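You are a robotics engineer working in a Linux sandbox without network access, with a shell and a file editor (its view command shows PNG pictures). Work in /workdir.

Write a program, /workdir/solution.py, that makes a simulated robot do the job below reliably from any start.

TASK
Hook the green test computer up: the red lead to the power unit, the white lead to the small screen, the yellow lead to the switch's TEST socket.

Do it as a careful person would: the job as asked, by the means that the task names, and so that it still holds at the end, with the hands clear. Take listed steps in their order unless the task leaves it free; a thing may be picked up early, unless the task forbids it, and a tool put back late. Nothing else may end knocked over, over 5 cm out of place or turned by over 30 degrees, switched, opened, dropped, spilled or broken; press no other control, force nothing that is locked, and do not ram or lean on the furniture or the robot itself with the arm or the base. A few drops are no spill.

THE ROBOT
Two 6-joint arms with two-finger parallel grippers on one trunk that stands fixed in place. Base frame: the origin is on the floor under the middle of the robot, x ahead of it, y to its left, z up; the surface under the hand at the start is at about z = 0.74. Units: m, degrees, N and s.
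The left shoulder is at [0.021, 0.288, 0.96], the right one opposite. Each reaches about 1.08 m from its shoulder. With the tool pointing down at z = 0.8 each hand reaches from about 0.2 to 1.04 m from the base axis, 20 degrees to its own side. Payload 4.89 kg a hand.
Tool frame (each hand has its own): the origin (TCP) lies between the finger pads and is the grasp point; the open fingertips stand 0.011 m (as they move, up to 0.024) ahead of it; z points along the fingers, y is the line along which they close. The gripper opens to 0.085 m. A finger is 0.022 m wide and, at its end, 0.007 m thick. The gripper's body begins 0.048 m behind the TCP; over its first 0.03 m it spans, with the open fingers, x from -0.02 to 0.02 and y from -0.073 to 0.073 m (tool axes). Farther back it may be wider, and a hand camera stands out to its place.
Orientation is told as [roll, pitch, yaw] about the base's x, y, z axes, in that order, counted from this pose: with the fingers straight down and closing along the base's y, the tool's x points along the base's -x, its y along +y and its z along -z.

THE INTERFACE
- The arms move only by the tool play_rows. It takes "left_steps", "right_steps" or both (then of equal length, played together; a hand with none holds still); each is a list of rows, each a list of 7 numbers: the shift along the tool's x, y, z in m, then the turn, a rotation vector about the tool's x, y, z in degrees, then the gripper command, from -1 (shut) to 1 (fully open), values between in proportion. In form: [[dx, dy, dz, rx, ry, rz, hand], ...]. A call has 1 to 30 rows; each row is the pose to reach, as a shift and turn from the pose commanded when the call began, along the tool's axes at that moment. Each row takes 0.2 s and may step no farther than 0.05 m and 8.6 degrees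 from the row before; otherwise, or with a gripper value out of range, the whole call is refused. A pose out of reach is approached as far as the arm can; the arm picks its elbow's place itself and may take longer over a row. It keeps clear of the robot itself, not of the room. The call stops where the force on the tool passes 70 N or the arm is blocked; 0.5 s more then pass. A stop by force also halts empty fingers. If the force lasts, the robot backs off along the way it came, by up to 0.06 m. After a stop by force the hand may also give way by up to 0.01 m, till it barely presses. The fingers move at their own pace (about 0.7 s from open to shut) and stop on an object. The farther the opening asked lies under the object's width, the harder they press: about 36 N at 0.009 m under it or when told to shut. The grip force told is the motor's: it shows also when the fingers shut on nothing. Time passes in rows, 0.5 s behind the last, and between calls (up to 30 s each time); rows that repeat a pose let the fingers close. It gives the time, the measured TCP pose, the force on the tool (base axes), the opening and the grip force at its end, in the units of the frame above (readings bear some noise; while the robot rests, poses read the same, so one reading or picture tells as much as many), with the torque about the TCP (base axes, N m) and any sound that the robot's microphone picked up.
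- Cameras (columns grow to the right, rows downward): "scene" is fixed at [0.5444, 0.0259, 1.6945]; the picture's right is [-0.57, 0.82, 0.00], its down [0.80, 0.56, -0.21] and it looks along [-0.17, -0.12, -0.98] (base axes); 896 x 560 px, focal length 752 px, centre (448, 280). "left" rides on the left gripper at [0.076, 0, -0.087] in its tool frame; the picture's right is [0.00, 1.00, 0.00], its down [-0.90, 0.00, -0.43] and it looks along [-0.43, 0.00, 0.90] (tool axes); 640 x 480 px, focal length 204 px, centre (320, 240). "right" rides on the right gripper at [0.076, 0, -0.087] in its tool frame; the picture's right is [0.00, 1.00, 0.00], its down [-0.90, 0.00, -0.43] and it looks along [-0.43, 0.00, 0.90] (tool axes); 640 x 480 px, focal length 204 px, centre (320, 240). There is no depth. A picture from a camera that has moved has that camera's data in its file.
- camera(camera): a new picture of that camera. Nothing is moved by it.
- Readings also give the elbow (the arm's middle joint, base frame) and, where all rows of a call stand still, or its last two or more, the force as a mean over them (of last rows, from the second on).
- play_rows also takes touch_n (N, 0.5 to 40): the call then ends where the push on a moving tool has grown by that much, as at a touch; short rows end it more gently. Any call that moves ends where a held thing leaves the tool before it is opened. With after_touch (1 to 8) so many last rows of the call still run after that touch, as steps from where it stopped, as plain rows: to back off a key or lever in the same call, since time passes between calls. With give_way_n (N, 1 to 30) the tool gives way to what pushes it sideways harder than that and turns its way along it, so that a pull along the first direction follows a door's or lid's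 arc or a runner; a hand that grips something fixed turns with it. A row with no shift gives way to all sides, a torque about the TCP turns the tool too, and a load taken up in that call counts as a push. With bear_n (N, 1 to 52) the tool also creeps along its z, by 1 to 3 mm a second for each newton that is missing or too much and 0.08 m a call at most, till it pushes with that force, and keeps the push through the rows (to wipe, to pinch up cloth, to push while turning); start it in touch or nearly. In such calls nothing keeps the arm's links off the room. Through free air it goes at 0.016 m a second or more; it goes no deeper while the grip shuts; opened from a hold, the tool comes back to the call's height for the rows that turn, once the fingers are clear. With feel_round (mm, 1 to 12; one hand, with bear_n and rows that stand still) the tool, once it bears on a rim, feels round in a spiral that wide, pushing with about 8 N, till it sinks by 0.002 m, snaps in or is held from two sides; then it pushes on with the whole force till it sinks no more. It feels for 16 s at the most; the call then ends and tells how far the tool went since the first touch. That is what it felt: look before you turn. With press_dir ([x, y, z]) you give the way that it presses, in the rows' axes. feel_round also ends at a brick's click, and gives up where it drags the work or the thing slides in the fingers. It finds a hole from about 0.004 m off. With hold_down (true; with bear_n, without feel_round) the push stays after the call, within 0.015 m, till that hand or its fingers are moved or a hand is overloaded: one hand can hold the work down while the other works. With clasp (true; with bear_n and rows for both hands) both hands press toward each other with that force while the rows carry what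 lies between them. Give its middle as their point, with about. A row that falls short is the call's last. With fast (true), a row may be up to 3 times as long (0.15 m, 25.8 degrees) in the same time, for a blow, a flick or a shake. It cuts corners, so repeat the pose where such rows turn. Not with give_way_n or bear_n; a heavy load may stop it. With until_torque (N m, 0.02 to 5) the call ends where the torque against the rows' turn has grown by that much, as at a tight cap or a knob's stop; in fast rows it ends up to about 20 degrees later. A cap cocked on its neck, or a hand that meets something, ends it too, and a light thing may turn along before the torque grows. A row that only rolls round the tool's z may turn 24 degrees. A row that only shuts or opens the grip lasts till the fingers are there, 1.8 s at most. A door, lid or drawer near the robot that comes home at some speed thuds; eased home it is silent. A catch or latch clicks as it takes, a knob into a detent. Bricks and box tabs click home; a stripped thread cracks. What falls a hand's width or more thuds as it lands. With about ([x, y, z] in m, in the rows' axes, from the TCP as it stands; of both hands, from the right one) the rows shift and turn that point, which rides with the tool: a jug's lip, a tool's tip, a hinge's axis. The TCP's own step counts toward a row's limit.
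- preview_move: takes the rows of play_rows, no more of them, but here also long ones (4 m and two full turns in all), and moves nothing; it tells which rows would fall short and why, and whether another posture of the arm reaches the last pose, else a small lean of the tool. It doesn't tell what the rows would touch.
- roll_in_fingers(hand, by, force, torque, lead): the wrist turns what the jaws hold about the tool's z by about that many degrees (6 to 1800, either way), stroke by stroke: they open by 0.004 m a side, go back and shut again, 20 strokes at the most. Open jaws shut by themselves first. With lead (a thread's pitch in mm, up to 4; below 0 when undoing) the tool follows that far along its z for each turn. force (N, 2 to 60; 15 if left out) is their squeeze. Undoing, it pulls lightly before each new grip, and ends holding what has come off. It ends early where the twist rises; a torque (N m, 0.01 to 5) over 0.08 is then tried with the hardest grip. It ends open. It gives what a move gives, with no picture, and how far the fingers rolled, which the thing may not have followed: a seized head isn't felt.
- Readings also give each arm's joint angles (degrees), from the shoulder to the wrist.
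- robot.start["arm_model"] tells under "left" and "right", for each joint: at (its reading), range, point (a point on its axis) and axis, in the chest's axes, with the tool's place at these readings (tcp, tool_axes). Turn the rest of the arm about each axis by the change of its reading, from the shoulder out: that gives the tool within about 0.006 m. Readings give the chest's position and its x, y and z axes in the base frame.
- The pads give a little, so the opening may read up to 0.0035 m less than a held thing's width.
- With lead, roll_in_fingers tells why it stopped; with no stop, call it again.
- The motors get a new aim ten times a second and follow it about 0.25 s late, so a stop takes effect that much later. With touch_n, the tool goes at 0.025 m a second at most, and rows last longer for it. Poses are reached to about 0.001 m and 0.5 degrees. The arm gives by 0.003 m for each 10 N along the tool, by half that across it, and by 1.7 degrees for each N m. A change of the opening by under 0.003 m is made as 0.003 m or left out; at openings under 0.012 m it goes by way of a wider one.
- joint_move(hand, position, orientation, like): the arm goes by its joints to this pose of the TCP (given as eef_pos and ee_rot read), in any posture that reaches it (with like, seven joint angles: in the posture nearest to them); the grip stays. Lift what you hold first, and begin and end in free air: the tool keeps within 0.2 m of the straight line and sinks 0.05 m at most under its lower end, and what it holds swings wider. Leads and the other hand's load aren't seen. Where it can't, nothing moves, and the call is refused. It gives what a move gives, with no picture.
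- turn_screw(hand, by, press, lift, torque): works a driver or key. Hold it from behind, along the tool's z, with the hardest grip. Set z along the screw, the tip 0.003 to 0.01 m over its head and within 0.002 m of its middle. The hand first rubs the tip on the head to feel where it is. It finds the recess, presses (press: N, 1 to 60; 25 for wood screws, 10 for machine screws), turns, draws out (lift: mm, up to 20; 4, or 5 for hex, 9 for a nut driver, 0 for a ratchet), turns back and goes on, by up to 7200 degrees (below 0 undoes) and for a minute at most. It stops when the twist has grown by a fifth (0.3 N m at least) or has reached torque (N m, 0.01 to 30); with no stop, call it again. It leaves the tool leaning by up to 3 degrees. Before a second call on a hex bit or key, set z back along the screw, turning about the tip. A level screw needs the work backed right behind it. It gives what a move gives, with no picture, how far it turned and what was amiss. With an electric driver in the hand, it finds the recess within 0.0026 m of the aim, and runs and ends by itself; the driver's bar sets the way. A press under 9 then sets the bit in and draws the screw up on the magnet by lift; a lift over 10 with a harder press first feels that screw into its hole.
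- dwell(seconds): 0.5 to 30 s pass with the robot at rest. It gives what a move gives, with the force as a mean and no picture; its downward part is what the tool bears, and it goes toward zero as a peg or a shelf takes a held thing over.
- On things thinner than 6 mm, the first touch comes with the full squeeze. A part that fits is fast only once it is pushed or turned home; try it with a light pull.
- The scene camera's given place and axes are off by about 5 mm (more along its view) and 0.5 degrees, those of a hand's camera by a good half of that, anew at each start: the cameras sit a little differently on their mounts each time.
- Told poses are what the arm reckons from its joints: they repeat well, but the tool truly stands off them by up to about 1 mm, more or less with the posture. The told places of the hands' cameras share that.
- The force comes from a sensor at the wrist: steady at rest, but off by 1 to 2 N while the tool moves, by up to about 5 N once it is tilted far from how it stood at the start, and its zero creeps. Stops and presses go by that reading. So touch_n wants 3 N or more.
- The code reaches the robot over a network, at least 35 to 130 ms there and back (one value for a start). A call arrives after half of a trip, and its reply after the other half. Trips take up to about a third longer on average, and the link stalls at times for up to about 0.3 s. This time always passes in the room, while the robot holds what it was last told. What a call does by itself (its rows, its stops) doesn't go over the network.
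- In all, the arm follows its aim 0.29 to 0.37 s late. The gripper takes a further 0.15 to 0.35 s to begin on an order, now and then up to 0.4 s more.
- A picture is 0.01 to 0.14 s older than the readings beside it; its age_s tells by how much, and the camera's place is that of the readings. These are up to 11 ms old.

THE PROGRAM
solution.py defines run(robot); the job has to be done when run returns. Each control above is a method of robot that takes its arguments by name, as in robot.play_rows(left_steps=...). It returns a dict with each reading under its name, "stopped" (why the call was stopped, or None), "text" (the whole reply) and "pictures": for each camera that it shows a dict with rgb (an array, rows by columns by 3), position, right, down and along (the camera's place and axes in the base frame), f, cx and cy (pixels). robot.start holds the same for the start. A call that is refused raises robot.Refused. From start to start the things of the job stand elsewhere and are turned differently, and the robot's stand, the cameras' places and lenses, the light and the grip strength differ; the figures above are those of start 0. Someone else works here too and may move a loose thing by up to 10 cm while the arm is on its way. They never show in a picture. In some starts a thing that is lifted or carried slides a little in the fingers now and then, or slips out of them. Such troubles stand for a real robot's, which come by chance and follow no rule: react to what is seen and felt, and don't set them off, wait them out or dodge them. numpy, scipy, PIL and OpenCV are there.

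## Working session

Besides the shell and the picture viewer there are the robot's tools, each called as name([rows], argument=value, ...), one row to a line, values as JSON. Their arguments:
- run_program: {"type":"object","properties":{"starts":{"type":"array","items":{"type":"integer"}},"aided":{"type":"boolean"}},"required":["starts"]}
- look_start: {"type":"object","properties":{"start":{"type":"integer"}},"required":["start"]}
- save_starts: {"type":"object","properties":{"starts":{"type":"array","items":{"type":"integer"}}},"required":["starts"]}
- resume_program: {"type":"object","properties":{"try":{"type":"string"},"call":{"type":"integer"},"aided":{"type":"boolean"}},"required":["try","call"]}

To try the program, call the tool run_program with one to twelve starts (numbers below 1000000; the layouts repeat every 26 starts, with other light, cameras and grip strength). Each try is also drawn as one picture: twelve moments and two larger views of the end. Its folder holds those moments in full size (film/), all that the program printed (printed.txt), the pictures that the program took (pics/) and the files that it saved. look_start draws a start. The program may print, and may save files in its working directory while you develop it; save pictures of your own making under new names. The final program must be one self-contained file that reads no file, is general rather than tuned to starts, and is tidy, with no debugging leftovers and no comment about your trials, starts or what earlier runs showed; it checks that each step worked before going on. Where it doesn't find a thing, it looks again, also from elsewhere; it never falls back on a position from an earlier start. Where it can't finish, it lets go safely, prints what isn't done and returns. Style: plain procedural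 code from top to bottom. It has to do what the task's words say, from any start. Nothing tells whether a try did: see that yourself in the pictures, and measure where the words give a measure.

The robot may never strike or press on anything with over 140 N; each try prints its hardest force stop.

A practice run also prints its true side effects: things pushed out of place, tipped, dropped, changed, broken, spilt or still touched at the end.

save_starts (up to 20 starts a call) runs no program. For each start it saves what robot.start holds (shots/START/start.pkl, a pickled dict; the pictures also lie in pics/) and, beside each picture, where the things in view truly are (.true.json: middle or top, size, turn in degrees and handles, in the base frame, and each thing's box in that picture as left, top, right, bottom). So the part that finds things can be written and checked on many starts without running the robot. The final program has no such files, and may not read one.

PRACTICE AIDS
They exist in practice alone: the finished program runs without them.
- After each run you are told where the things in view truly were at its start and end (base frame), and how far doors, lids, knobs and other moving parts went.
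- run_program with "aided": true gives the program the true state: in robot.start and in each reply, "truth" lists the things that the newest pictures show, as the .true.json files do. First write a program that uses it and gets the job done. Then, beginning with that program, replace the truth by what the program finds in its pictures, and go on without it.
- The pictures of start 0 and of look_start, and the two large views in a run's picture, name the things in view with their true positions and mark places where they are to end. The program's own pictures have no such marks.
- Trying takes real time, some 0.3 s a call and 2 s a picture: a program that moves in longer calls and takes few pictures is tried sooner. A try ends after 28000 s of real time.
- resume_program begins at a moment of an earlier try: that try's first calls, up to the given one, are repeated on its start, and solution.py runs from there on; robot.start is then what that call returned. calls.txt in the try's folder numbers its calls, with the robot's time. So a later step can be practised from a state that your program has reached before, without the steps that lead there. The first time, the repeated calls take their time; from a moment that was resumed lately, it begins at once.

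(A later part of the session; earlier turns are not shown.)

run_program(starts=[336,337,1014,2029,3044,4059,5074,6089,7104,8119,9134,10149])

```text
start 336: the program ran to its end; ended at 543 s after 370 calls; force stops 0; side effects: none; picture: runs/024_start336/film.png
truly, at the start (base frame, m): red lead middle [0.458, -0.005, 0.744]; red plug middle [0.518, 0.074, 0.746], turned -67.0 degrees; red plug middle [0.556, -0.019, 0.746], turned -67.0 degrees; white lead middle [0.493, -0.054, 0.743]; white plug middle [0.648, 0.036, 0.746], turned -113.0 degrees; white plug middle [0.537, -0.229, 0.746], turned -113.0 degrees; yellow lead middle [0.562, -0.11, 0.743]; yellow plug middle [0.643, -0.074, 0.746], turned -95.0 degrees; yellow plug middle [0.636, -0.16, 0.746], turned -95.0 degrees; red tray middle [0.57, 0.285, 0.753], turned -90.0 degrees; yellow clamp bar middle [0.46, 0.35, 0.745], turned -88.0 degrees; pencil middle [0.785, 0.255, 0.744], turned 8.0 degrees
truly, at the end (base frame, m): red lead middle [0.571, 0.04, 0.767]; red plug middle [0.655, 0.09, 0.776], turned -90.0 degrees; red plug middle [0.656, -0.01, 0.776], turned -90.0 degrees; white lead middle [0.549, -0.205, 0.755]; white plug middle [0.655, -0.062, 0.776], turned -90.0 degrees; white plug middle [0.655, -0.35, 0.776], turned -90.0 degrees; yellow lead middle [0.58, -0.157, 0.77]; yellow plug middle [0.657, -0.114, 0.776], turned -90.0 degrees; yellow plug middle [0.656, -0.2, 0.776], turned -90.0 degrees; red tray middle [0.57, 0.285, 0.753], turned -90.0 degrees; parts bin middle [0.79, 0.4, 0.802], turned -90.0 degrees; pencil middle [0.785, 0.255, 0.744], turned 8.0 degrees
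Laying the yellow plug aside.
Pulling the yellow plug clear by its cable.
Pulling the yellow plug clear by its cable.
The red plug is home: power unit.
The red plug is home: POWER.
The white plug is home: screen.
Pulling the white plug clear by its cable.
The white plug is home: VIDEO.
The yellow plug is home: NETWORK.
The yellow plug is home: TEST.

start 337: the program ran to its end; ended at 613 s after 395 calls; force stops 0; side effects: none; picture: runs/024_start337/film.png
truly, at the start (base frame, m): red lead middle [0.683, 0.012, 0.743]; red plug middle [0.76, 0.074, 0.746], turned -81.0 degrees; red plug middle [0.776, -0.024, 0.746], turned -81.0 degrees; white lead middle [0.631, -0.169, 0.742]; white plug middle [0.778, -0.065, 0.746], turned -108.0 degrees; white plug middle [0.69, -0.339, 0.746], turned -108.0 degrees; yellow lead middle [0.715, -0.221, 0.743]; yellow plug middle [0.759, -0.144, 0.746], turned -59.0 degrees; yellow plug middle [0.804, -0.218, 0.746], turned -59.0 degrees; yellow clamp bar middle [0.66, 0.35, 0.745], turned -88.0 degrees; red tray middle [0.77, 0.285, 0.753], turned -90.0 degrees; battery unit case middle [0.765, 0.46, 0.765], turned -90.0 degrees
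truly, at the end (base frame, m): red lead middle [0.77, 0.04, 0.767]; red plug middle [0.854, 0.09, 0.776], turned -90.0 degrees; red plug middle [0.856, -0.01, 0.776], turned -90.0 degrees; white lead middle [0.748, -0.205, 0.755]; white plug middle [0.855, -0.062, 0.776], turned -90.0 degrees; white plug middle [0.854, -0.35, 0.776], turned -91.0 degrees; yellow lead middle [0.78, -0.157, 0.773]; yellow plug middle [0.857, -0.114, 0.776], turned -90.0 degrees; yellow plug middle [0.857, -0.2, 0.776], turned -90.0 degrees; yellow clamp bar middle [0.66, 0.35, 0.745], turned -88.0 degrees; battery unit case middle [0.765, 0.46, 0.765], turned -90.0 degrees; red tray middle [0.77, 0.285, 0.753], turned -90.0 degrees
The red plug is home: power unit.
The red plug is home: POWER.
The white plug is home: screen.
The white plug is home: VIDEO.
The yellow plug did not go home: NETWORK.
The yellow plug is home: NETWORK.
The yellow plug is home: TEST.

start 1014: the program ran to its end; ended at 513 s after 343 calls; force stops 0; side effects: none; picture: runs/024_start1014/film.png
truly, at the start (base frame, m): red lead middle [0.446, 0.004, 0.743]; red plug middle [0.519, 0.073, 0.746], turned -75.0 degrees; red plug middle [0.539, -0.025, 0.746], turned -77.0 degrees; white lead middle [0.421, -0.122, 0.743]; white plug middle [0.525, 0.028, 0.746], turned -85.0 degrees; white plug middle [0.535, -0.261, 0.746], turned -89.0 degrees; yellow lead middle [0.456, -0.117, 0.743]; yellow plug middle [0.533, -0.073, 0.746], turned -89.0 degrees; yellow plug middle [0.534, -0.159, 0.746], turned -89.0 degrees; red tray middle [0.47, 0.285, 0.753], turned -90.0 degrees; pencil middle [0.685, 0.255, 0.744], turned 8.0 degrees; yellow clamp bar middle [0.36, 0.35, 0.745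], turned -88.0 degrees; parts bin middle [0.69, 0.4, 0.802], turned -90.0 degrees; battery unit case middle [0.465, 0.46, 0.765], turned -90.0 degrees
truly, at the end (base frame, m): red lead middle [0.47, 0.04, 0.767]; red plug middle [0.555, 0.09, 0.776], turned -90.0 degrees; red plug middle [0.555, -0.01, 0.776], turned -90.0 degrees; white lead middle [0.449, -0.205, 0.755]; white plug middle [0.555, -0.062, 0.776], turned -90.0 degrees; white plug middle [0.555, -0.35, 0.776], turned -90.0 degrees; yellow lead middle [0.48, -0.157, 0.77]; yellow plug middle [0.557, -0.114, 0.776], turned -90.0 degrees; yellow plug middle [0.557, -0.2, 0.776], turned -90.0 degrees; red tray middle [0.47, 0.285, 0.753], turned -90.0 degrees; parts bin middle [0.69, 0.4, 0.802], turned -90.0 degrees; pencil middle [0.685, 0.255, 0.744], turned 8.0 degrees
Laying the yellow plug aside.
Laying the yellow plug aside.
Laying the white plug aside.
The red plug is home: power unit.
The red plug is home: POWER.
The white plug is home: screen.
The white plug is home: VIDEO.
The yellow plug is home: NETWORK.
The yellow plug is home: TEST.

start 2029: the program ran to its end; ended at 484 s after 327 calls; force stops 0; side effects: none; picture: runs/024_start2029/film.png
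truly, at the start (base frame, m): red lead middle [0.66, 0.052, 0.743]; red plug middle [0.739, 0.111, 0.746], turned -83.0 degrees; red plug middle [0.751, 0.012, 0.746], turned -83.0 degrees; white lead middle [0.637, -0.22, 0.743]; white plug middle [0.751, -0.08, 0.746], turned -92.0 degrees; white plug middle [0.74, -0.368, 0.746], turned -92.0 degrees; yellow lead middle [0.603, -0.063, 0.743]; yellow plug middle [0.687, -0.037, 0.746], turned -101.0 degrees; yellow plug middle [0.67, -0.121, 0.747], turned -102.0 degrees; red tray middle [0.72, 0.285, 0.753], turned -90.0 degrees; yellow clamp bar middle [0.61, 0.35, 0.745], turned -88.0 degrees; battery unit case middle [0.715, 0.46, 0.765], turned -90.0 degrees; blue battery middle [0.612, 0.505, 0.749], turned -2.0 degrees; pencil middle [0.935, 0.255, 0.744], turned 8.0 degrees
truly, at the end (base frame, m): red lead middle [0.721, 0.04, 0.764]; red plug middle [0.805, 0.09, 0.775], turned -90.0 degrees; red plug middle [0.806, -0.01, 0.776], turned -90.0 degrees; white lead middle [0.699, -0.205, 0.756]; white plug middle [0.805, -0.062, 0.776], turned -90.0 degrees; white plug middle [0.804, -0.35, 0.776], turned -90.0 degrees; yellow lead middle [0.73, -0.157, 0.769]; yellow plug middle [0.807, -0.114, 0.776], turned -90.0 degrees; yellow plug middle [0.807, -0.2, 0.776], turned -90.0 degrees; yellow clamp bar middle [0.61, 0.35, 0.745], turned -88.0 degrees; battery unit case middle [0.715, 0.46, 0.765], turned -90.0 degrees; red tray middle [0.72, 0.285, 0.753], turned -90.0 degrees
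Laying the yellow plug aside.
Laying the yellow plug aside.
The red plug is home: POWER.
The red plug is home: power unit.
The white plug is home: VIDEO.
The white plug is home: screen.
The yellow plug is home: NETWORK.
The yellow plug is home: TEST.

start 3044: the program ran to its end; ended at 540 s after 352 calls; force stops 0; side effects: none; picture: runs/024_start3044/film.png
truly, at the start (base frame, m): red lead middle [0.693, -0.07, 0.749]; red plug middle [0.754, 0.007, 0.746], turned -69.0 degrees; red plug middle [0.79, -0.086, 0.746], turned -69.0 degrees; white lead middle [0.552, -0.113, 0.737]; white plug middle [0.696, -0.006, 0.746], turned -107.0 degrees; white plug middle [0.614, -0.283, 0.746], turned -106.0 degrees; yellow lead middle [0.666, -0.224, 0.743]; yellow plug middle [0.753, -0.206, 0.746], turned -107.0 degrees; yellow plug middle [0.728, -0.288, 0.746], turned -107.0 degrees; red tray middle [0.72, 0.235, 0.753], turned -90.0 degrees; yellow clamp bar middle [0.61, 0.3, 0.745], turned -88.0 degrees; battery unit case middle [0.715, 0.41, 0.765], turned -90.0 degrees; blue battery middle [0.612, 0.455, 0.749], turned -2.0 degrees
truly, at the end (base frame, m): red lead middle [0.721, -0.009, 0.775]; red plug middle [0.806, 0.04, 0.776], turned -90.0 degrees; red plug middle [0.806, -0.06, 0.776], turned -90.0 degrees; white lead middle [0.699, -0.255, 0.755]; white plug middle [0.805, -0.112, 0.776], turned -90.0 degrees; white plug middle [0.805, -0.4, 0.776], turned -90.0 degrees; yellow lead middle [0.73, -0.207, 0.77]; yellow plug middle [0.807, -0.164, 0.776], turned -90.0 degrees; yellow plug middle [0.807, -0.25, 0.776], turned -90.0 degrees; yellow clamp bar middle [0.61, 0.3, 0.745], turned -88.0 degrees; blue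 battery middle [0.612, 0.455, 0.749], turned -2.0 degrees; battery unit case middle [0.715, 0.41, 0.765], turned -90.0 degrees; red tray middle [0.72, 0.235, 0.753], turned -90.0 degrees
Pulling the white plug clear by its cable.
Laying the white plug aside.
The red plug is home: power unit.
The red plug is home: POWER.
The white plug is home: screen.
The white plug is home: VIDEO.
The yellow plug is home: NETWORK.
The yellow plug is home: TEST.

start 4059: the program ran to its end; ended at 547 s after 350 calls; force stops 0; side effects: none; picture: runs/024_start4059/film.png
truly, at the start (base frame, m): red lead middle [0.657, 0.005, 0.743]; red plug middle [0.738, 0.062, 0.746], turned -85.0 degrees; red plug middle [0.746, -0.037, 0.746], turned -85.0 degrees; white lead middle [0.524, -0.061, 0.741]; white plug middle [0.676, 0.035, 0.746], turned -111.0 degrees; white plug middle [0.573, -0.235, 0.746], turned -111.0 degrees; yellow lead middle [0.634, -0.159, 0.743]; yellow plug middle [0.69, -0.09, 0.746], turned -68.0 degrees; yellow plug middle [0.722, -0.17, 0.746], turned -68.0 degrees; yellow clamp bar middle [0.56, 0.35, 0.745], turned -88.0 degrees; red tray middle [0.67, 0.285, 0.753], turned -90.0 degrees; battery unit case middle [0.665, 0.46, 0.765], turned -90.0 degrees; blue battery middle [0.562, 0.505, 0.749], turned -2.0 degrees; pencil middle [0.885, 0.255, 0.744], turned 8.0 degrees
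truly, at the end (base frame, m): red lead middle [0.67, 0.04, 0.765]; red plug middle [0.755, 0.09, 0.775], turned -90.0 degrees; red plug middle [0.755, -0.01, 0.776], turned -90.0 degrees; white lead middle [0.649, -0.205, 0.756]; white plug middle [0.755, -0.062, 0.776], turned -90.0 degrees; white plug middle [0.755, -0.35, 0.776], turned -90.0 degrees; yellow lead middle [0.68, -0.157, 0.77]; yellow plug middle [0.757, -0.114, 0.776], turned -90.0 degrees; yellow plug middle [0.757, -0.2, 0.776], turned -90.0 degrees; yellow clamp bar middle [0.56, 0.35, 0.745], turned -88.0 degrees; red tray middle [0.67, 0.285, 0.753], turned -90.0 degrees
Laying the yellow plug aside.
Laying the white plug aside.
The red plug is home: power unit.
The red plug is home: POWER.
The white plug is home: screen.
The white plug is home: VIDEO.
The yellow plug is home: TEST.
The yellow plug is home: NETWORK.

start 5074: the program ran to its end; ended at 580 s after 418 calls; force stops 0; side effects: none; picture: runs/024_start5074/film.png
truly, at the start (base frame, m): red lead middle [0.447, -0.039, 0.743]; red plug middle [0.524, 0.022, 0.746], turned -82.0 degrees; red plug middle [0.538, -0.077, 0.746], turned -82.0 degrees; white lead middle [0.311, -0.047, 0.739]; white plug middle [0.462, 0.051, 0.746], turned -110.0 degrees; white plug middle [0.362, -0.22, 0.746], turned -110.0 degrees; yellow lead middle [0.453, -0.225, 0.743]; yellow plug middle [0.525, -0.174, 0.746], turned -84.0 degrees; yellow plug middle [0.534, -0.259, 0.746], turned -84.0 degrees; red tray middle [0.47, 0.285, 0.753], turned -90.0 degrees; pencil middle [0.685, 0.255, 0.744], turned 8.0 degrees; parts bin middle [0.69, 0.4, 0.802], turned -90.0 degrees; yellow clamp bar middle [0.36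, 0.35, 0.745], turned -88.0 degrees; battery unit case middle [0.465, 0.46, 0.765], turned -90.0 degrees; used adapter board middle [0.745, 0.415, 0.748], turned -104.0 degrees; used adapter board middle [0.86, 0.245, 0.744], turned -142.0 degrees
truly, at the end (base frame, m): red lead middle [0.471, 0.04, 0.766]; red plug middle [0.556, 0.09, 0.776], turned -90.0 degrees; red plug middle [0.556, -0.01, 0.776], turned -90.0 degrees; white lead middle [0.449, -0.206, 0.755]; white plug middle [0.555, -0.062, 0.776], turned -90.0 degrees; white plug middle [0.555, -0.35, 0.776], turned -90.0 degrees; yellow lead middle [0.48, -0.157, 0.77]; yellow plug middle [0.556, -0.114, 0.776], turned -90.0 degrees; yellow plug middle [0.557, -0.2, 0.776], turned -90.0 degrees; red tray middle [0.47, 0.285, 0.753], turned -90.0 degrees; parts bin middle [0.69, 0.4, 0.802], turned -90.0 degrees; pencil middle [0.685, 0.255, 0.744], turned 8.0 degrees
Laying the white plug aside.
The red plug is home: power unit.
Pulling the red plug clear by its cable.
The red plug did not go home: POWER.
The red plug is home: POWER.
The white plug is home: screen.
Pulling the white plug clear by its cable.
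Pulling the white plug clear by its cable.
The white plug is home: VIDEO.
The yellow plug is home: NETWORK.
The yellow plug is home: TEST.

start 6089: the program ran to its end; ended at 452 s after 302 calls; force stops 0; side effects: none; picture: runs/024_start6089/film.png
truly, at the start (base frame, m): red lead middle [0.721, -0.022, 0.749]; red plug middle [0.774, 0.061, 0.746], turned -64.0 degrees; red plug middle [0.818, -0.029, 0.746], turned -64.0 degrees; white lead middle [0.666, -0.195, 0.743]; white plug middle [0.762, -0.043, 0.746], turned -86.0 degrees; white plug middle [0.784, -0.33, 0.746], turned -86.0 degrees; yellow lead middle [0.715, -0.128, 0.743]; yellow plug middle [0.799, -0.101, 0.746], turned -101.0 degrees; yellow plug middle [0.783, -0.185, 0.746], turned -101.0 degrees; yellow clamp bar middle [0.66, 0.35, 0.745], turned -88.0 degrees; red tray middle [0.77, 0.285, 0.753], turned -90.0 degrees; battery unit case middle [0.765, 0.46, 0.765], turned -90.0 degrees; blue battery middle [0.662, 0.505, 0.749], turned -2.0 degrees; pencil middle [0.985, 0.255, 0.744], turned 8.0 degrees
truly, at the end (base frame, m): red lead middle [0.771, 0.038, 0.775]; red plug middle [0.854, 0.09, 0.776], turned -90.0 degrees; red plug middle [0.855, -0.01, 0.776], turned -90.0 degrees; white lead middle [0.749, -0.205, 0.755]; white plug middle [0.855, -0.062, 0.776], turned -90.0 degrees; white plug middle [0.855, -0.35, 0.776], turned -90.0 degrees; yellow lead middle [0.78, -0.157, 0.769]; yellow plug middle [0.857, -0.114, 0.776], turned -90.0 degrees; yellow plug middle [0.857, -0.2, 0.776], turned -90.0 degrees; yellow clamp bar middle [0.66, 0.35, 0.745], turned -88.0 degrees; battery unit case middle [0.765, 0.46, 0.765], turned -90.0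 degrees; red tray middle [0.77, 0.285, 0.753], turned -90.0 degrees
Laying the yellow plug aside.
The red plug is home: power unit.
The red plug is home: POWER.
The white plug is home: screen.
The white plug is home: VIDEO.
The yellow plug is home: TEST.
The yellow plug is home: NETWORK.

start 7104: the program ran to its end; ended at 414 s after 308 calls; force stops 0; side effects: none; picture: runs/024_start7104/film.png
truly, at the start (base frame, m): red lead middle [0.607, 0.056, 0.743]; red plug middle [0.706, 0.063, 0.746], turned -116.0 degrees; red plug middle [0.661, -0.027, 0.746], turned -116.0 degrees; white lead middle [0.553, -0.193, 0.743]; white plug middle [0.684, -0.07, 0.746], turned -100.0 degrees; white plug middle [0.635, -0.354, 0.746], turned -100.0 degrees; yellow lead middle [0.649, -0.151, 0.743]; yellow plug middle [0.737, -0.145, 0.746], turned -115.0 degrees; yellow plug middle [0.7, -0.223, 0.746], turned -115.0 degrees; red tray middle [0.67, 0.285, 0.753], turned -90.0 degrees; yellow clamp bar middle [0.56, 0.35, 0.745], turned -88.0 degrees; pencil middle [0.885, 0.255, 0.744], turned 8.0 degrees; battery unit case middle [0.665, 0.46, 0.765], turned -90.0 degrees
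truly, at the end (base frame, m): red lead middle [0.67, 0.04, 0.766]; red plug middle [0.754, 0.09, 0.776], turned -90.0 degrees; red plug middle [0.755, -0.01, 0.776], turned -90.0 degrees; white lead middle [0.649, -0.205, 0.755]; white plug middle [0.755, -0.062, 0.776], turned -90.0 degrees; white plug middle [0.755, -0.35, 0.776], turned -90.0 degrees; yellow lead middle [0.679, -0.157, 0.77]; yellow plug middle [0.756, -0.114, 0.776], turned -90.0 degrees; yellow plug middle [0.757, -0.2, 0.776], turned -90.0 degrees; yellow clamp bar middle [0.56, 0.35, 0.745], turned -88.0 degrees; red tray middle [0.67, 0.285, 0.753], turned -90.0 degrees
The red plug is home: power unit.
The red plug is home: POWER.
The white plug is home: VIDEO.
The white plug is home: screen.
The yellow plug is home: NETWORK.
The yellow plug is home: TEST.

start 8119: the program ran to its end; ended at 435 s after 305 calls; force stops 0; side effects: none; picture: runs/024_start8119/film.png
truly, at the start (base frame, m): red lead middle [0.726, -0.05, 0.743]; red plug middle [0.79, 0.026, 0.746], turned -70.0 degrees; red plug middle [0.824, -0.068, 0.746], turned -70.0 degrees; white lead middle [0.611, -0.251, 0.74]; white plug middle [0.67, -0.081, 0.746], turned -73.0 degrees; white plug middle [0.757, -0.356, 0.746], turned -73.0 degrees; yellow lead middle [0.754, -0.258, 0.743]; yellow plug middle [0.837, -0.227, 0.746], turned -98.0 degrees; yellow plug middle [0.825, -0.312, 0.746], turned -98.0 degrees; yellow clamp bar middle [0.66, 0.3, 0.745], turned -88.0 degrees; red tray middle [0.77, 0.235, 0.753], turned -90.0 degrees; battery unit case middle [0.765, 0.41, 0.765], turned -90.0 degrees; blue battery middle [0.662, 0.455, 0.749], turned -2.0 degrees
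truly, at the end (base frame, m): red lead middle [0.771, -0.01, 0.767]; red plug middle [0.855, 0.04, 0.776], turned -90.0 degrees; red plug middle [0.856, -0.06, 0.776], turned -90.0 degrees; white lead middle [0.749, -0.257, 0.755]; white plug middle [0.855, -0.112, 0.776], turned -90.0 degrees; white plug middle [0.855, -0.4, 0.776], turned -90.0 degrees; yellow lead middle [0.78, -0.207, 0.769]; yellow plug middle [0.857, -0.164, 0.776], turned -90.0 degrees; yellow plug middle [0.857, -0.25, 0.776], turned -90.0 degrees; yellow clamp bar middle [0.66, 0.3, 0.745], turned -88.0 degrees; blue battery middle [0.662, 0.455, 0.749], turned -2.0 degrees; battery unit case middle [0.765, 0.41, 0.765], turned -90.0 degrees; red tray middle [0.77, 0.235, 0.753], turned -90.0 degrees
The red plug is home: power unit.
The red plug is home: POWER.
The white plug is home: screen.
The white plug is home: VIDEO.
The yellow plug is home: NETWORK.
The yellow plug is home: TEST.

start 9134: the program ran to its end; ended at 490 s after 324 calls; force stops 0; side effects: none; picture: runs/024_start9134/film.png
truly, at the start (base frame, m): red lead middle [0.737, 0.08, 0.743]; red plug middle [0.833, 0.096, 0.746], turned -110.0 degrees; red plug middle [0.799, 0.002, 0.746], turned -112.0 degrees; white lead middle [0.649, -0.149, 0.743]; white plug middle [0.725, 0.013, 0.746], turned -79.0 degrees; white plug middle [0.785, -0.268, 0.746], turned -78.0 degrees; yellow lead middle [0.739, -0.136, 0.743]; yellow plug middle [0.828, -0.136, 0.746], turned -119.0 degrees; yellow plug middle [0.786, -0.211, 0.746], turned -119.0 degrees; yellow clamp bar middle [0.66, 0.35, 0.745], turned -88.0 degrees; red tray middle [0.77, 0.285, 0.753], turned -90.0 degrees
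truly, at the end (base frame, m): red lead middle [0.77, 0.04, 0.766]; red plug middle [0.855, 0.09, 0.776], turned -90.0 degrees; red plug middle [0.855, -0.01, 0.776], turned -90.0 degrees; white lead middle [0.748, -0.205, 0.755]; white plug middle [0.855, -0.062, 0.776], turned -90.0 degrees; white plug middle [0.854, -0.35, 0.776], turned -90.0 degrees; yellow lead middle [0.78, -0.157, 0.769]; yellow plug middle [0.856, -0.114, 0.776], turned -90.0 degrees; yellow plug middle [0.857, -0.2, 0.776], turned -90.0 degrees; yellow clamp bar middle [0.66, 0.35, 0.745], turned -88.0 degrees; battery unit case middle [0.765, 0.46, 0.765], turned -90.0 degrees; red tray middle [0.77, 0.285, 0.753], turned -90.0 degrees
Laying the white plug aside.
The red plug is home: POWER.
The red plug is home: power unit.
The white plug is home: screen.
The white plug is home: VIDEO.
The yellow plug is home: NETWORK.
The yellow plug is home: TEST.

start 10149: the program ran to its end; ended at 481 s after 327 calls; force stops 0; side effects: none; picture: runs/024_start10149/film.png
truly, at the start (base frame, m): red lead middle [0.637, 0.054, 0.743]; red plug middle [0.735, 0.049, 0.746], turned -123.0 degrees; red plug middle [0.68, -0.035, 0.746], turned -123.0 degrees; white lead middle [0.645, -0.266, 0.743]; white plug middle [0.763, -0.131, 0.746], turned -94.0 degrees; white plug middle [0.743, -0.418, 0.746], turned -94.0 degrees; yellow lead middle [0.705, -0.186, 0.743]; yellow plug middle [0.793, -0.19, 0.746], turned -121.0 degrees; yellow plug middle [0.749, -0.263, 0.746], turned -121.0 degrees; yellow clamp bar middle [0.61, 0.3, 0.745], turned -88.0 degrees; red tray middle [0.72, 0.235, 0.753], turned -90.0 degrees; blue battery middle [0.612, 0.455, 0.749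], turned -2.0 degrees; battery unit case middle [0.715, 0.41, 0.765], turned -90.0 degrees
truly, at the end (base frame, m): red lead middle [0.721, -0.009, 0.767]; red plug middle [0.806, 0.04, 0.776], turned -90.0 degrees; red plug middle [0.805, -0.06, 0.776], turned -90.0 degrees; white lead middle [0.699, -0.255, 0.755]; white plug middle [0.804, -0.112, 0.776], turned -90.0 degrees; white plug middle [0.805, -0.4, 0.776], turned -90.0 degrees; yellow lead middle [0.73, -0.207, 0.769]; yellow plug middle [0.807, -0.164, 0.776], turned -90.0 degrees; yellow plug middle [0.807, -0.25, 0.776], turned -90.0 degrees; yellow clamp bar middle [0.61, 0.3, 0.745], turned -88.0 degrees; battery unit case middle [0.715, 0.41, 0.765], turned -90.0 degrees; red tray middle [0.72, 0.235, 0.753], turned -90.0 degrees
The red plug is home: POWER.
The red plug is home: power unit.
The white plug is home: VIDEO.
The white plug is home: screen.
Pulling the yellow plug clear by its cable.
The yellow plug is home: NETWORK.
The yellow plug is home: TEST.
```

```bash
cd /workdir && cmp solution.py dev/core_v7.py && wc -l solution.py && ls runs | tail -15 && echo ---- && cat runs/024_start337/printed.txt && echo ---- && cat runs/024_start5074/printed.txt && ls runs/024_start5074
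```

```text
1224 solution.py
023_start333
023_start334
023_start335
024_start1014
024_start10149
024_start2029
024_start3044
024_start336
024_start337
024_start4059
024_start5074
024_start6089
024_start7104
024_start8119
024_start9134
----
The red plug is home: power unit.
The red plug is home: POWER.
The white plug is home: screen.
The white plug is home: VIDEO.
The yellow plug did not go home: NETWORK.
The yellow plug is home: NETWORK.
The yellow plug is home: TEST.
----
Laying the white plug aside.
The red plug is home: power unit.
Pulling the red plug clear by its cable.
The red plug did not go home: POWER.
The red plug is home: POWER.
The white plug is home: screen.
Pulling the white plug clear by its cable.
Pulling the white plug clear by its cable.
The white plug is home: VIDEO.
The yellow plug is home: NETWORK.
The yellow plug is home: TEST.
calls.txt
film
film.png
pics
printed.txt
solution.py
```

View /workdir/runs/024_start5074/film.png

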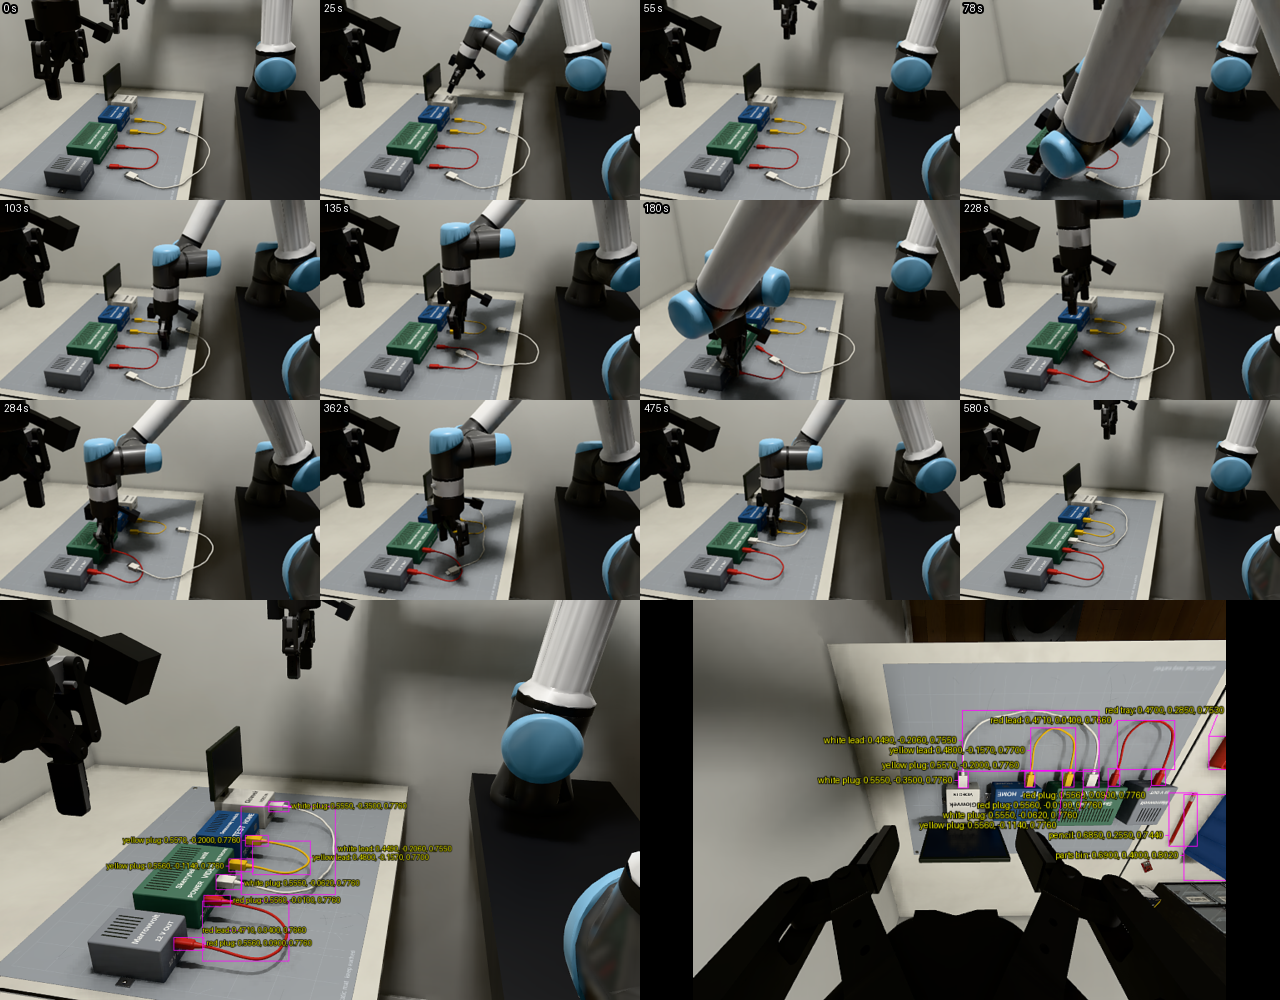

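```bash
cd /workdir && head -c 1500 runs/024_start5074/calls.txt; echo; wc -l runs/024_start5074/calls.txt runs/024_start337/calls.txt; ls runs/024_start5074/pics | wc -l; grep -n "did not go home" -B60 -A10 solution.py | sed -n 1,140p
```

```text
1 1.9 s play_rows
2 1.9 s preview_move
3 4.8 s play_rows
4 4.8 s camera
5 7.3 s play_rows
6 7.3 s preview_move
7 10.9 s play_rows
8 11.0 s camera
9 11.0 s preview_move
10 12.5 s play_rows
11 12.5 s camera
12 15.7 s play_rows
13 15.7 s preview_move
14 18.6 s play_rows
15 18.6 s camera
16 18.6 s preview_move
17 20.1 s play_rows
18 20.1 s camera
19 20.3 s preview_move
20 22.3 s play_rows
21 22.4 s camera
22 22.4 s preview_move
23 25.5 s play_rows
24 25.5 s camera
25 25.9 s preview_move
26 27.8 s play_rows
27 27.8 s camera
28 28.3 s preview_move
29 30.1 s play_rows
30 30.2 s camera
31 30.6 s preview_move
32 32.5 s play_rows
33 32.5 s camera
34 33.0 s preview_move
35 34.9 s play_rows
36 34.9 s camera
37 35.3 s preview_move
38 37.2 s play_rows
39 37.2 s camera
40 39.1 s play_rows
41 42.4 s play_rows
42 42.5 s preview_move
43 46.1 s play_rows
44 46.1 s camera
45 46.7 s preview_move
46 48.5 s play_rows
47 48.6 s camera
48 49.1 s preview_move
49 50.9 s play_rows
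50 51.0 s camera
51 52.9 s play_rows
52 55.3 s play_rows
53 55.4 s preview_move
54 57.8 s play_rows
55 57.8 s camera
56 58.3 s preview_move
57 60.1 s play_rows
58 60.2 s camera
59 60.7 s preview_move
60 62.5 s play_rows
61 62.6 s camera
62 63.1 s preview_move
63 65.0 s play_rows
64 65.0 s camera
65 65.5 s preview_move
66 67.3 s play_rows
67 67.3 s camera
68 69.1 s play_rows
69 72.3 s play_rows
70 72.4 s preview_move
71 75.8 s play_rows
72 75.9 s camera
73 76.4 s preview_move
74 78.2 s play_rows
75 78.3 s camera
76 78.8 s previ
  418 runs/024_start5074/calls.txt
  395 runs/024_start337/calls.txt
  813 total
130
1088-    return min(names, key=lambda name: abs(sockets[name]['place'][1] - plug[1]))
1089-
1090-
1091-def first_to_move(colour, plugs):
1092-    """The plug that moves away from its twin, so that its cable doesn't come to hang over that."""
1093-    targets = [sockets[name]['place'][1] for name in LEADS[colour]['sockets']]
1094-    return plugs[colour][0 if np.mean([pose[1] for pose in plugs[colour]]) > np.mean(targets) else -1]
1095-
1096-
1097-def lane_of(colour, plugs, plug):
1098-    """The y of the socket that a loose plug is meant for."""
1099-    return sockets[socket_of(colour, plugs, plug)]['place'][1]
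1100-
1101-
1102-def plug_in_the_way(views, plugs):
1103-    """A plug of a later lead that lies where an earlier one will hang, or its twin if that must make room."""
1104-    for colour in reversed(list(plugs)[1:]):
1105-        for plug in plugs[colour]:
1106-            lane = lane_of(colour, plugs, plug)
1107-            if leeway(colour, plug) < 0:
1108-                by = pinned_by(views, colour, plug, lane)
1109-                if by is None or is_home(by):
1110-                    twin = first_to_move(colour, plugs)
1111-                    return colour, twin if (twin[1] - lane) * np.sign(twin[1] - plug[1]) < 0.05 else plug
1112-    return None
1113-
1114-
1115-def plug_next_to(views, plugs, colour):
1116-    """The plug of a later lead with most of this lead around it: it may hide or hem in a plug of this one."""
1117-    around = np.arange(-0.026, 0.027, 0.002)
1118-    best, most = None, 0.02
1119-    for other in list(plugs)[1:]:
1120-        for plug in plugs[other]:
1121-            view = view_of(views, plug)
1122-            lead = np.maximum(view[colour], view['patch'] * (colour == 'white'))
1123-            share = sample(view, lead, spread_out(plug, around - 0.01, around), 0.008).mean()
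1124-            if share > most:
1125-                best, most = (other, plug), share
1126-    return best
1127-
1128-
1129-def handle(robot, views, plugs, colour, plug, plug_in, tries):
1130-    """Takes one step with a plug: frees it, lays it near its socket, or plugs it in."""
1131-    name, lane = socket_of(colour, plugs, plug), lane_of(colour, plugs, plug)
1132-    hand = hand_for(robot, plug, sockets[name]['hand'])
1133-    if hand is None:
1134-        raise CannotFinish(f'the {colour} plug lies out of reach')
1135-    if hand not in table:
1136-        feel_table(robot, hand, views)
1137-    by = pinned_by(views, colour, plug, lane) if tries < STUCK[0] else None
1138-    if by and pull_through(robot, hand, colour, plug, by, lane) or not pick_up(robot, hand, colour, plug, tries):
1139-        return
1140-    if not plug_in or hand != sockets[name]['hand'] or aim[hand]['held']['forward']:
1141-        print(f'Laying the {colour} plug aside.')
1142-        put_down(robot, hand, free_spot(views, plugs, colour, plug, lane))
1143-    elif push_home(robot, hand, name):
1144-        let_go(robot, hand)
1145-        sockets[name]['plugged'] = True
1146-        print(f'The {colour} plug is home: {name}.')
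1147-    else:
1148:        print(f'The {colour} plug did not go home: {name}.')
1149-        put_down(robot, hand)
1150-
1151-
1152-def connect(robot, colour):
1153-    """Plugs both ends of a lead in, after laying aside the later leads' plugs that are in its way."""
1154-    names = LEADS[colour]['sockets']
1155-    later = [c for c in LEADS if colour in leads_before(c) and not is_home(c)]
1156-    clearings = tries = 0
1157-    while not is_home(colour):
1158-        tries += 1
```

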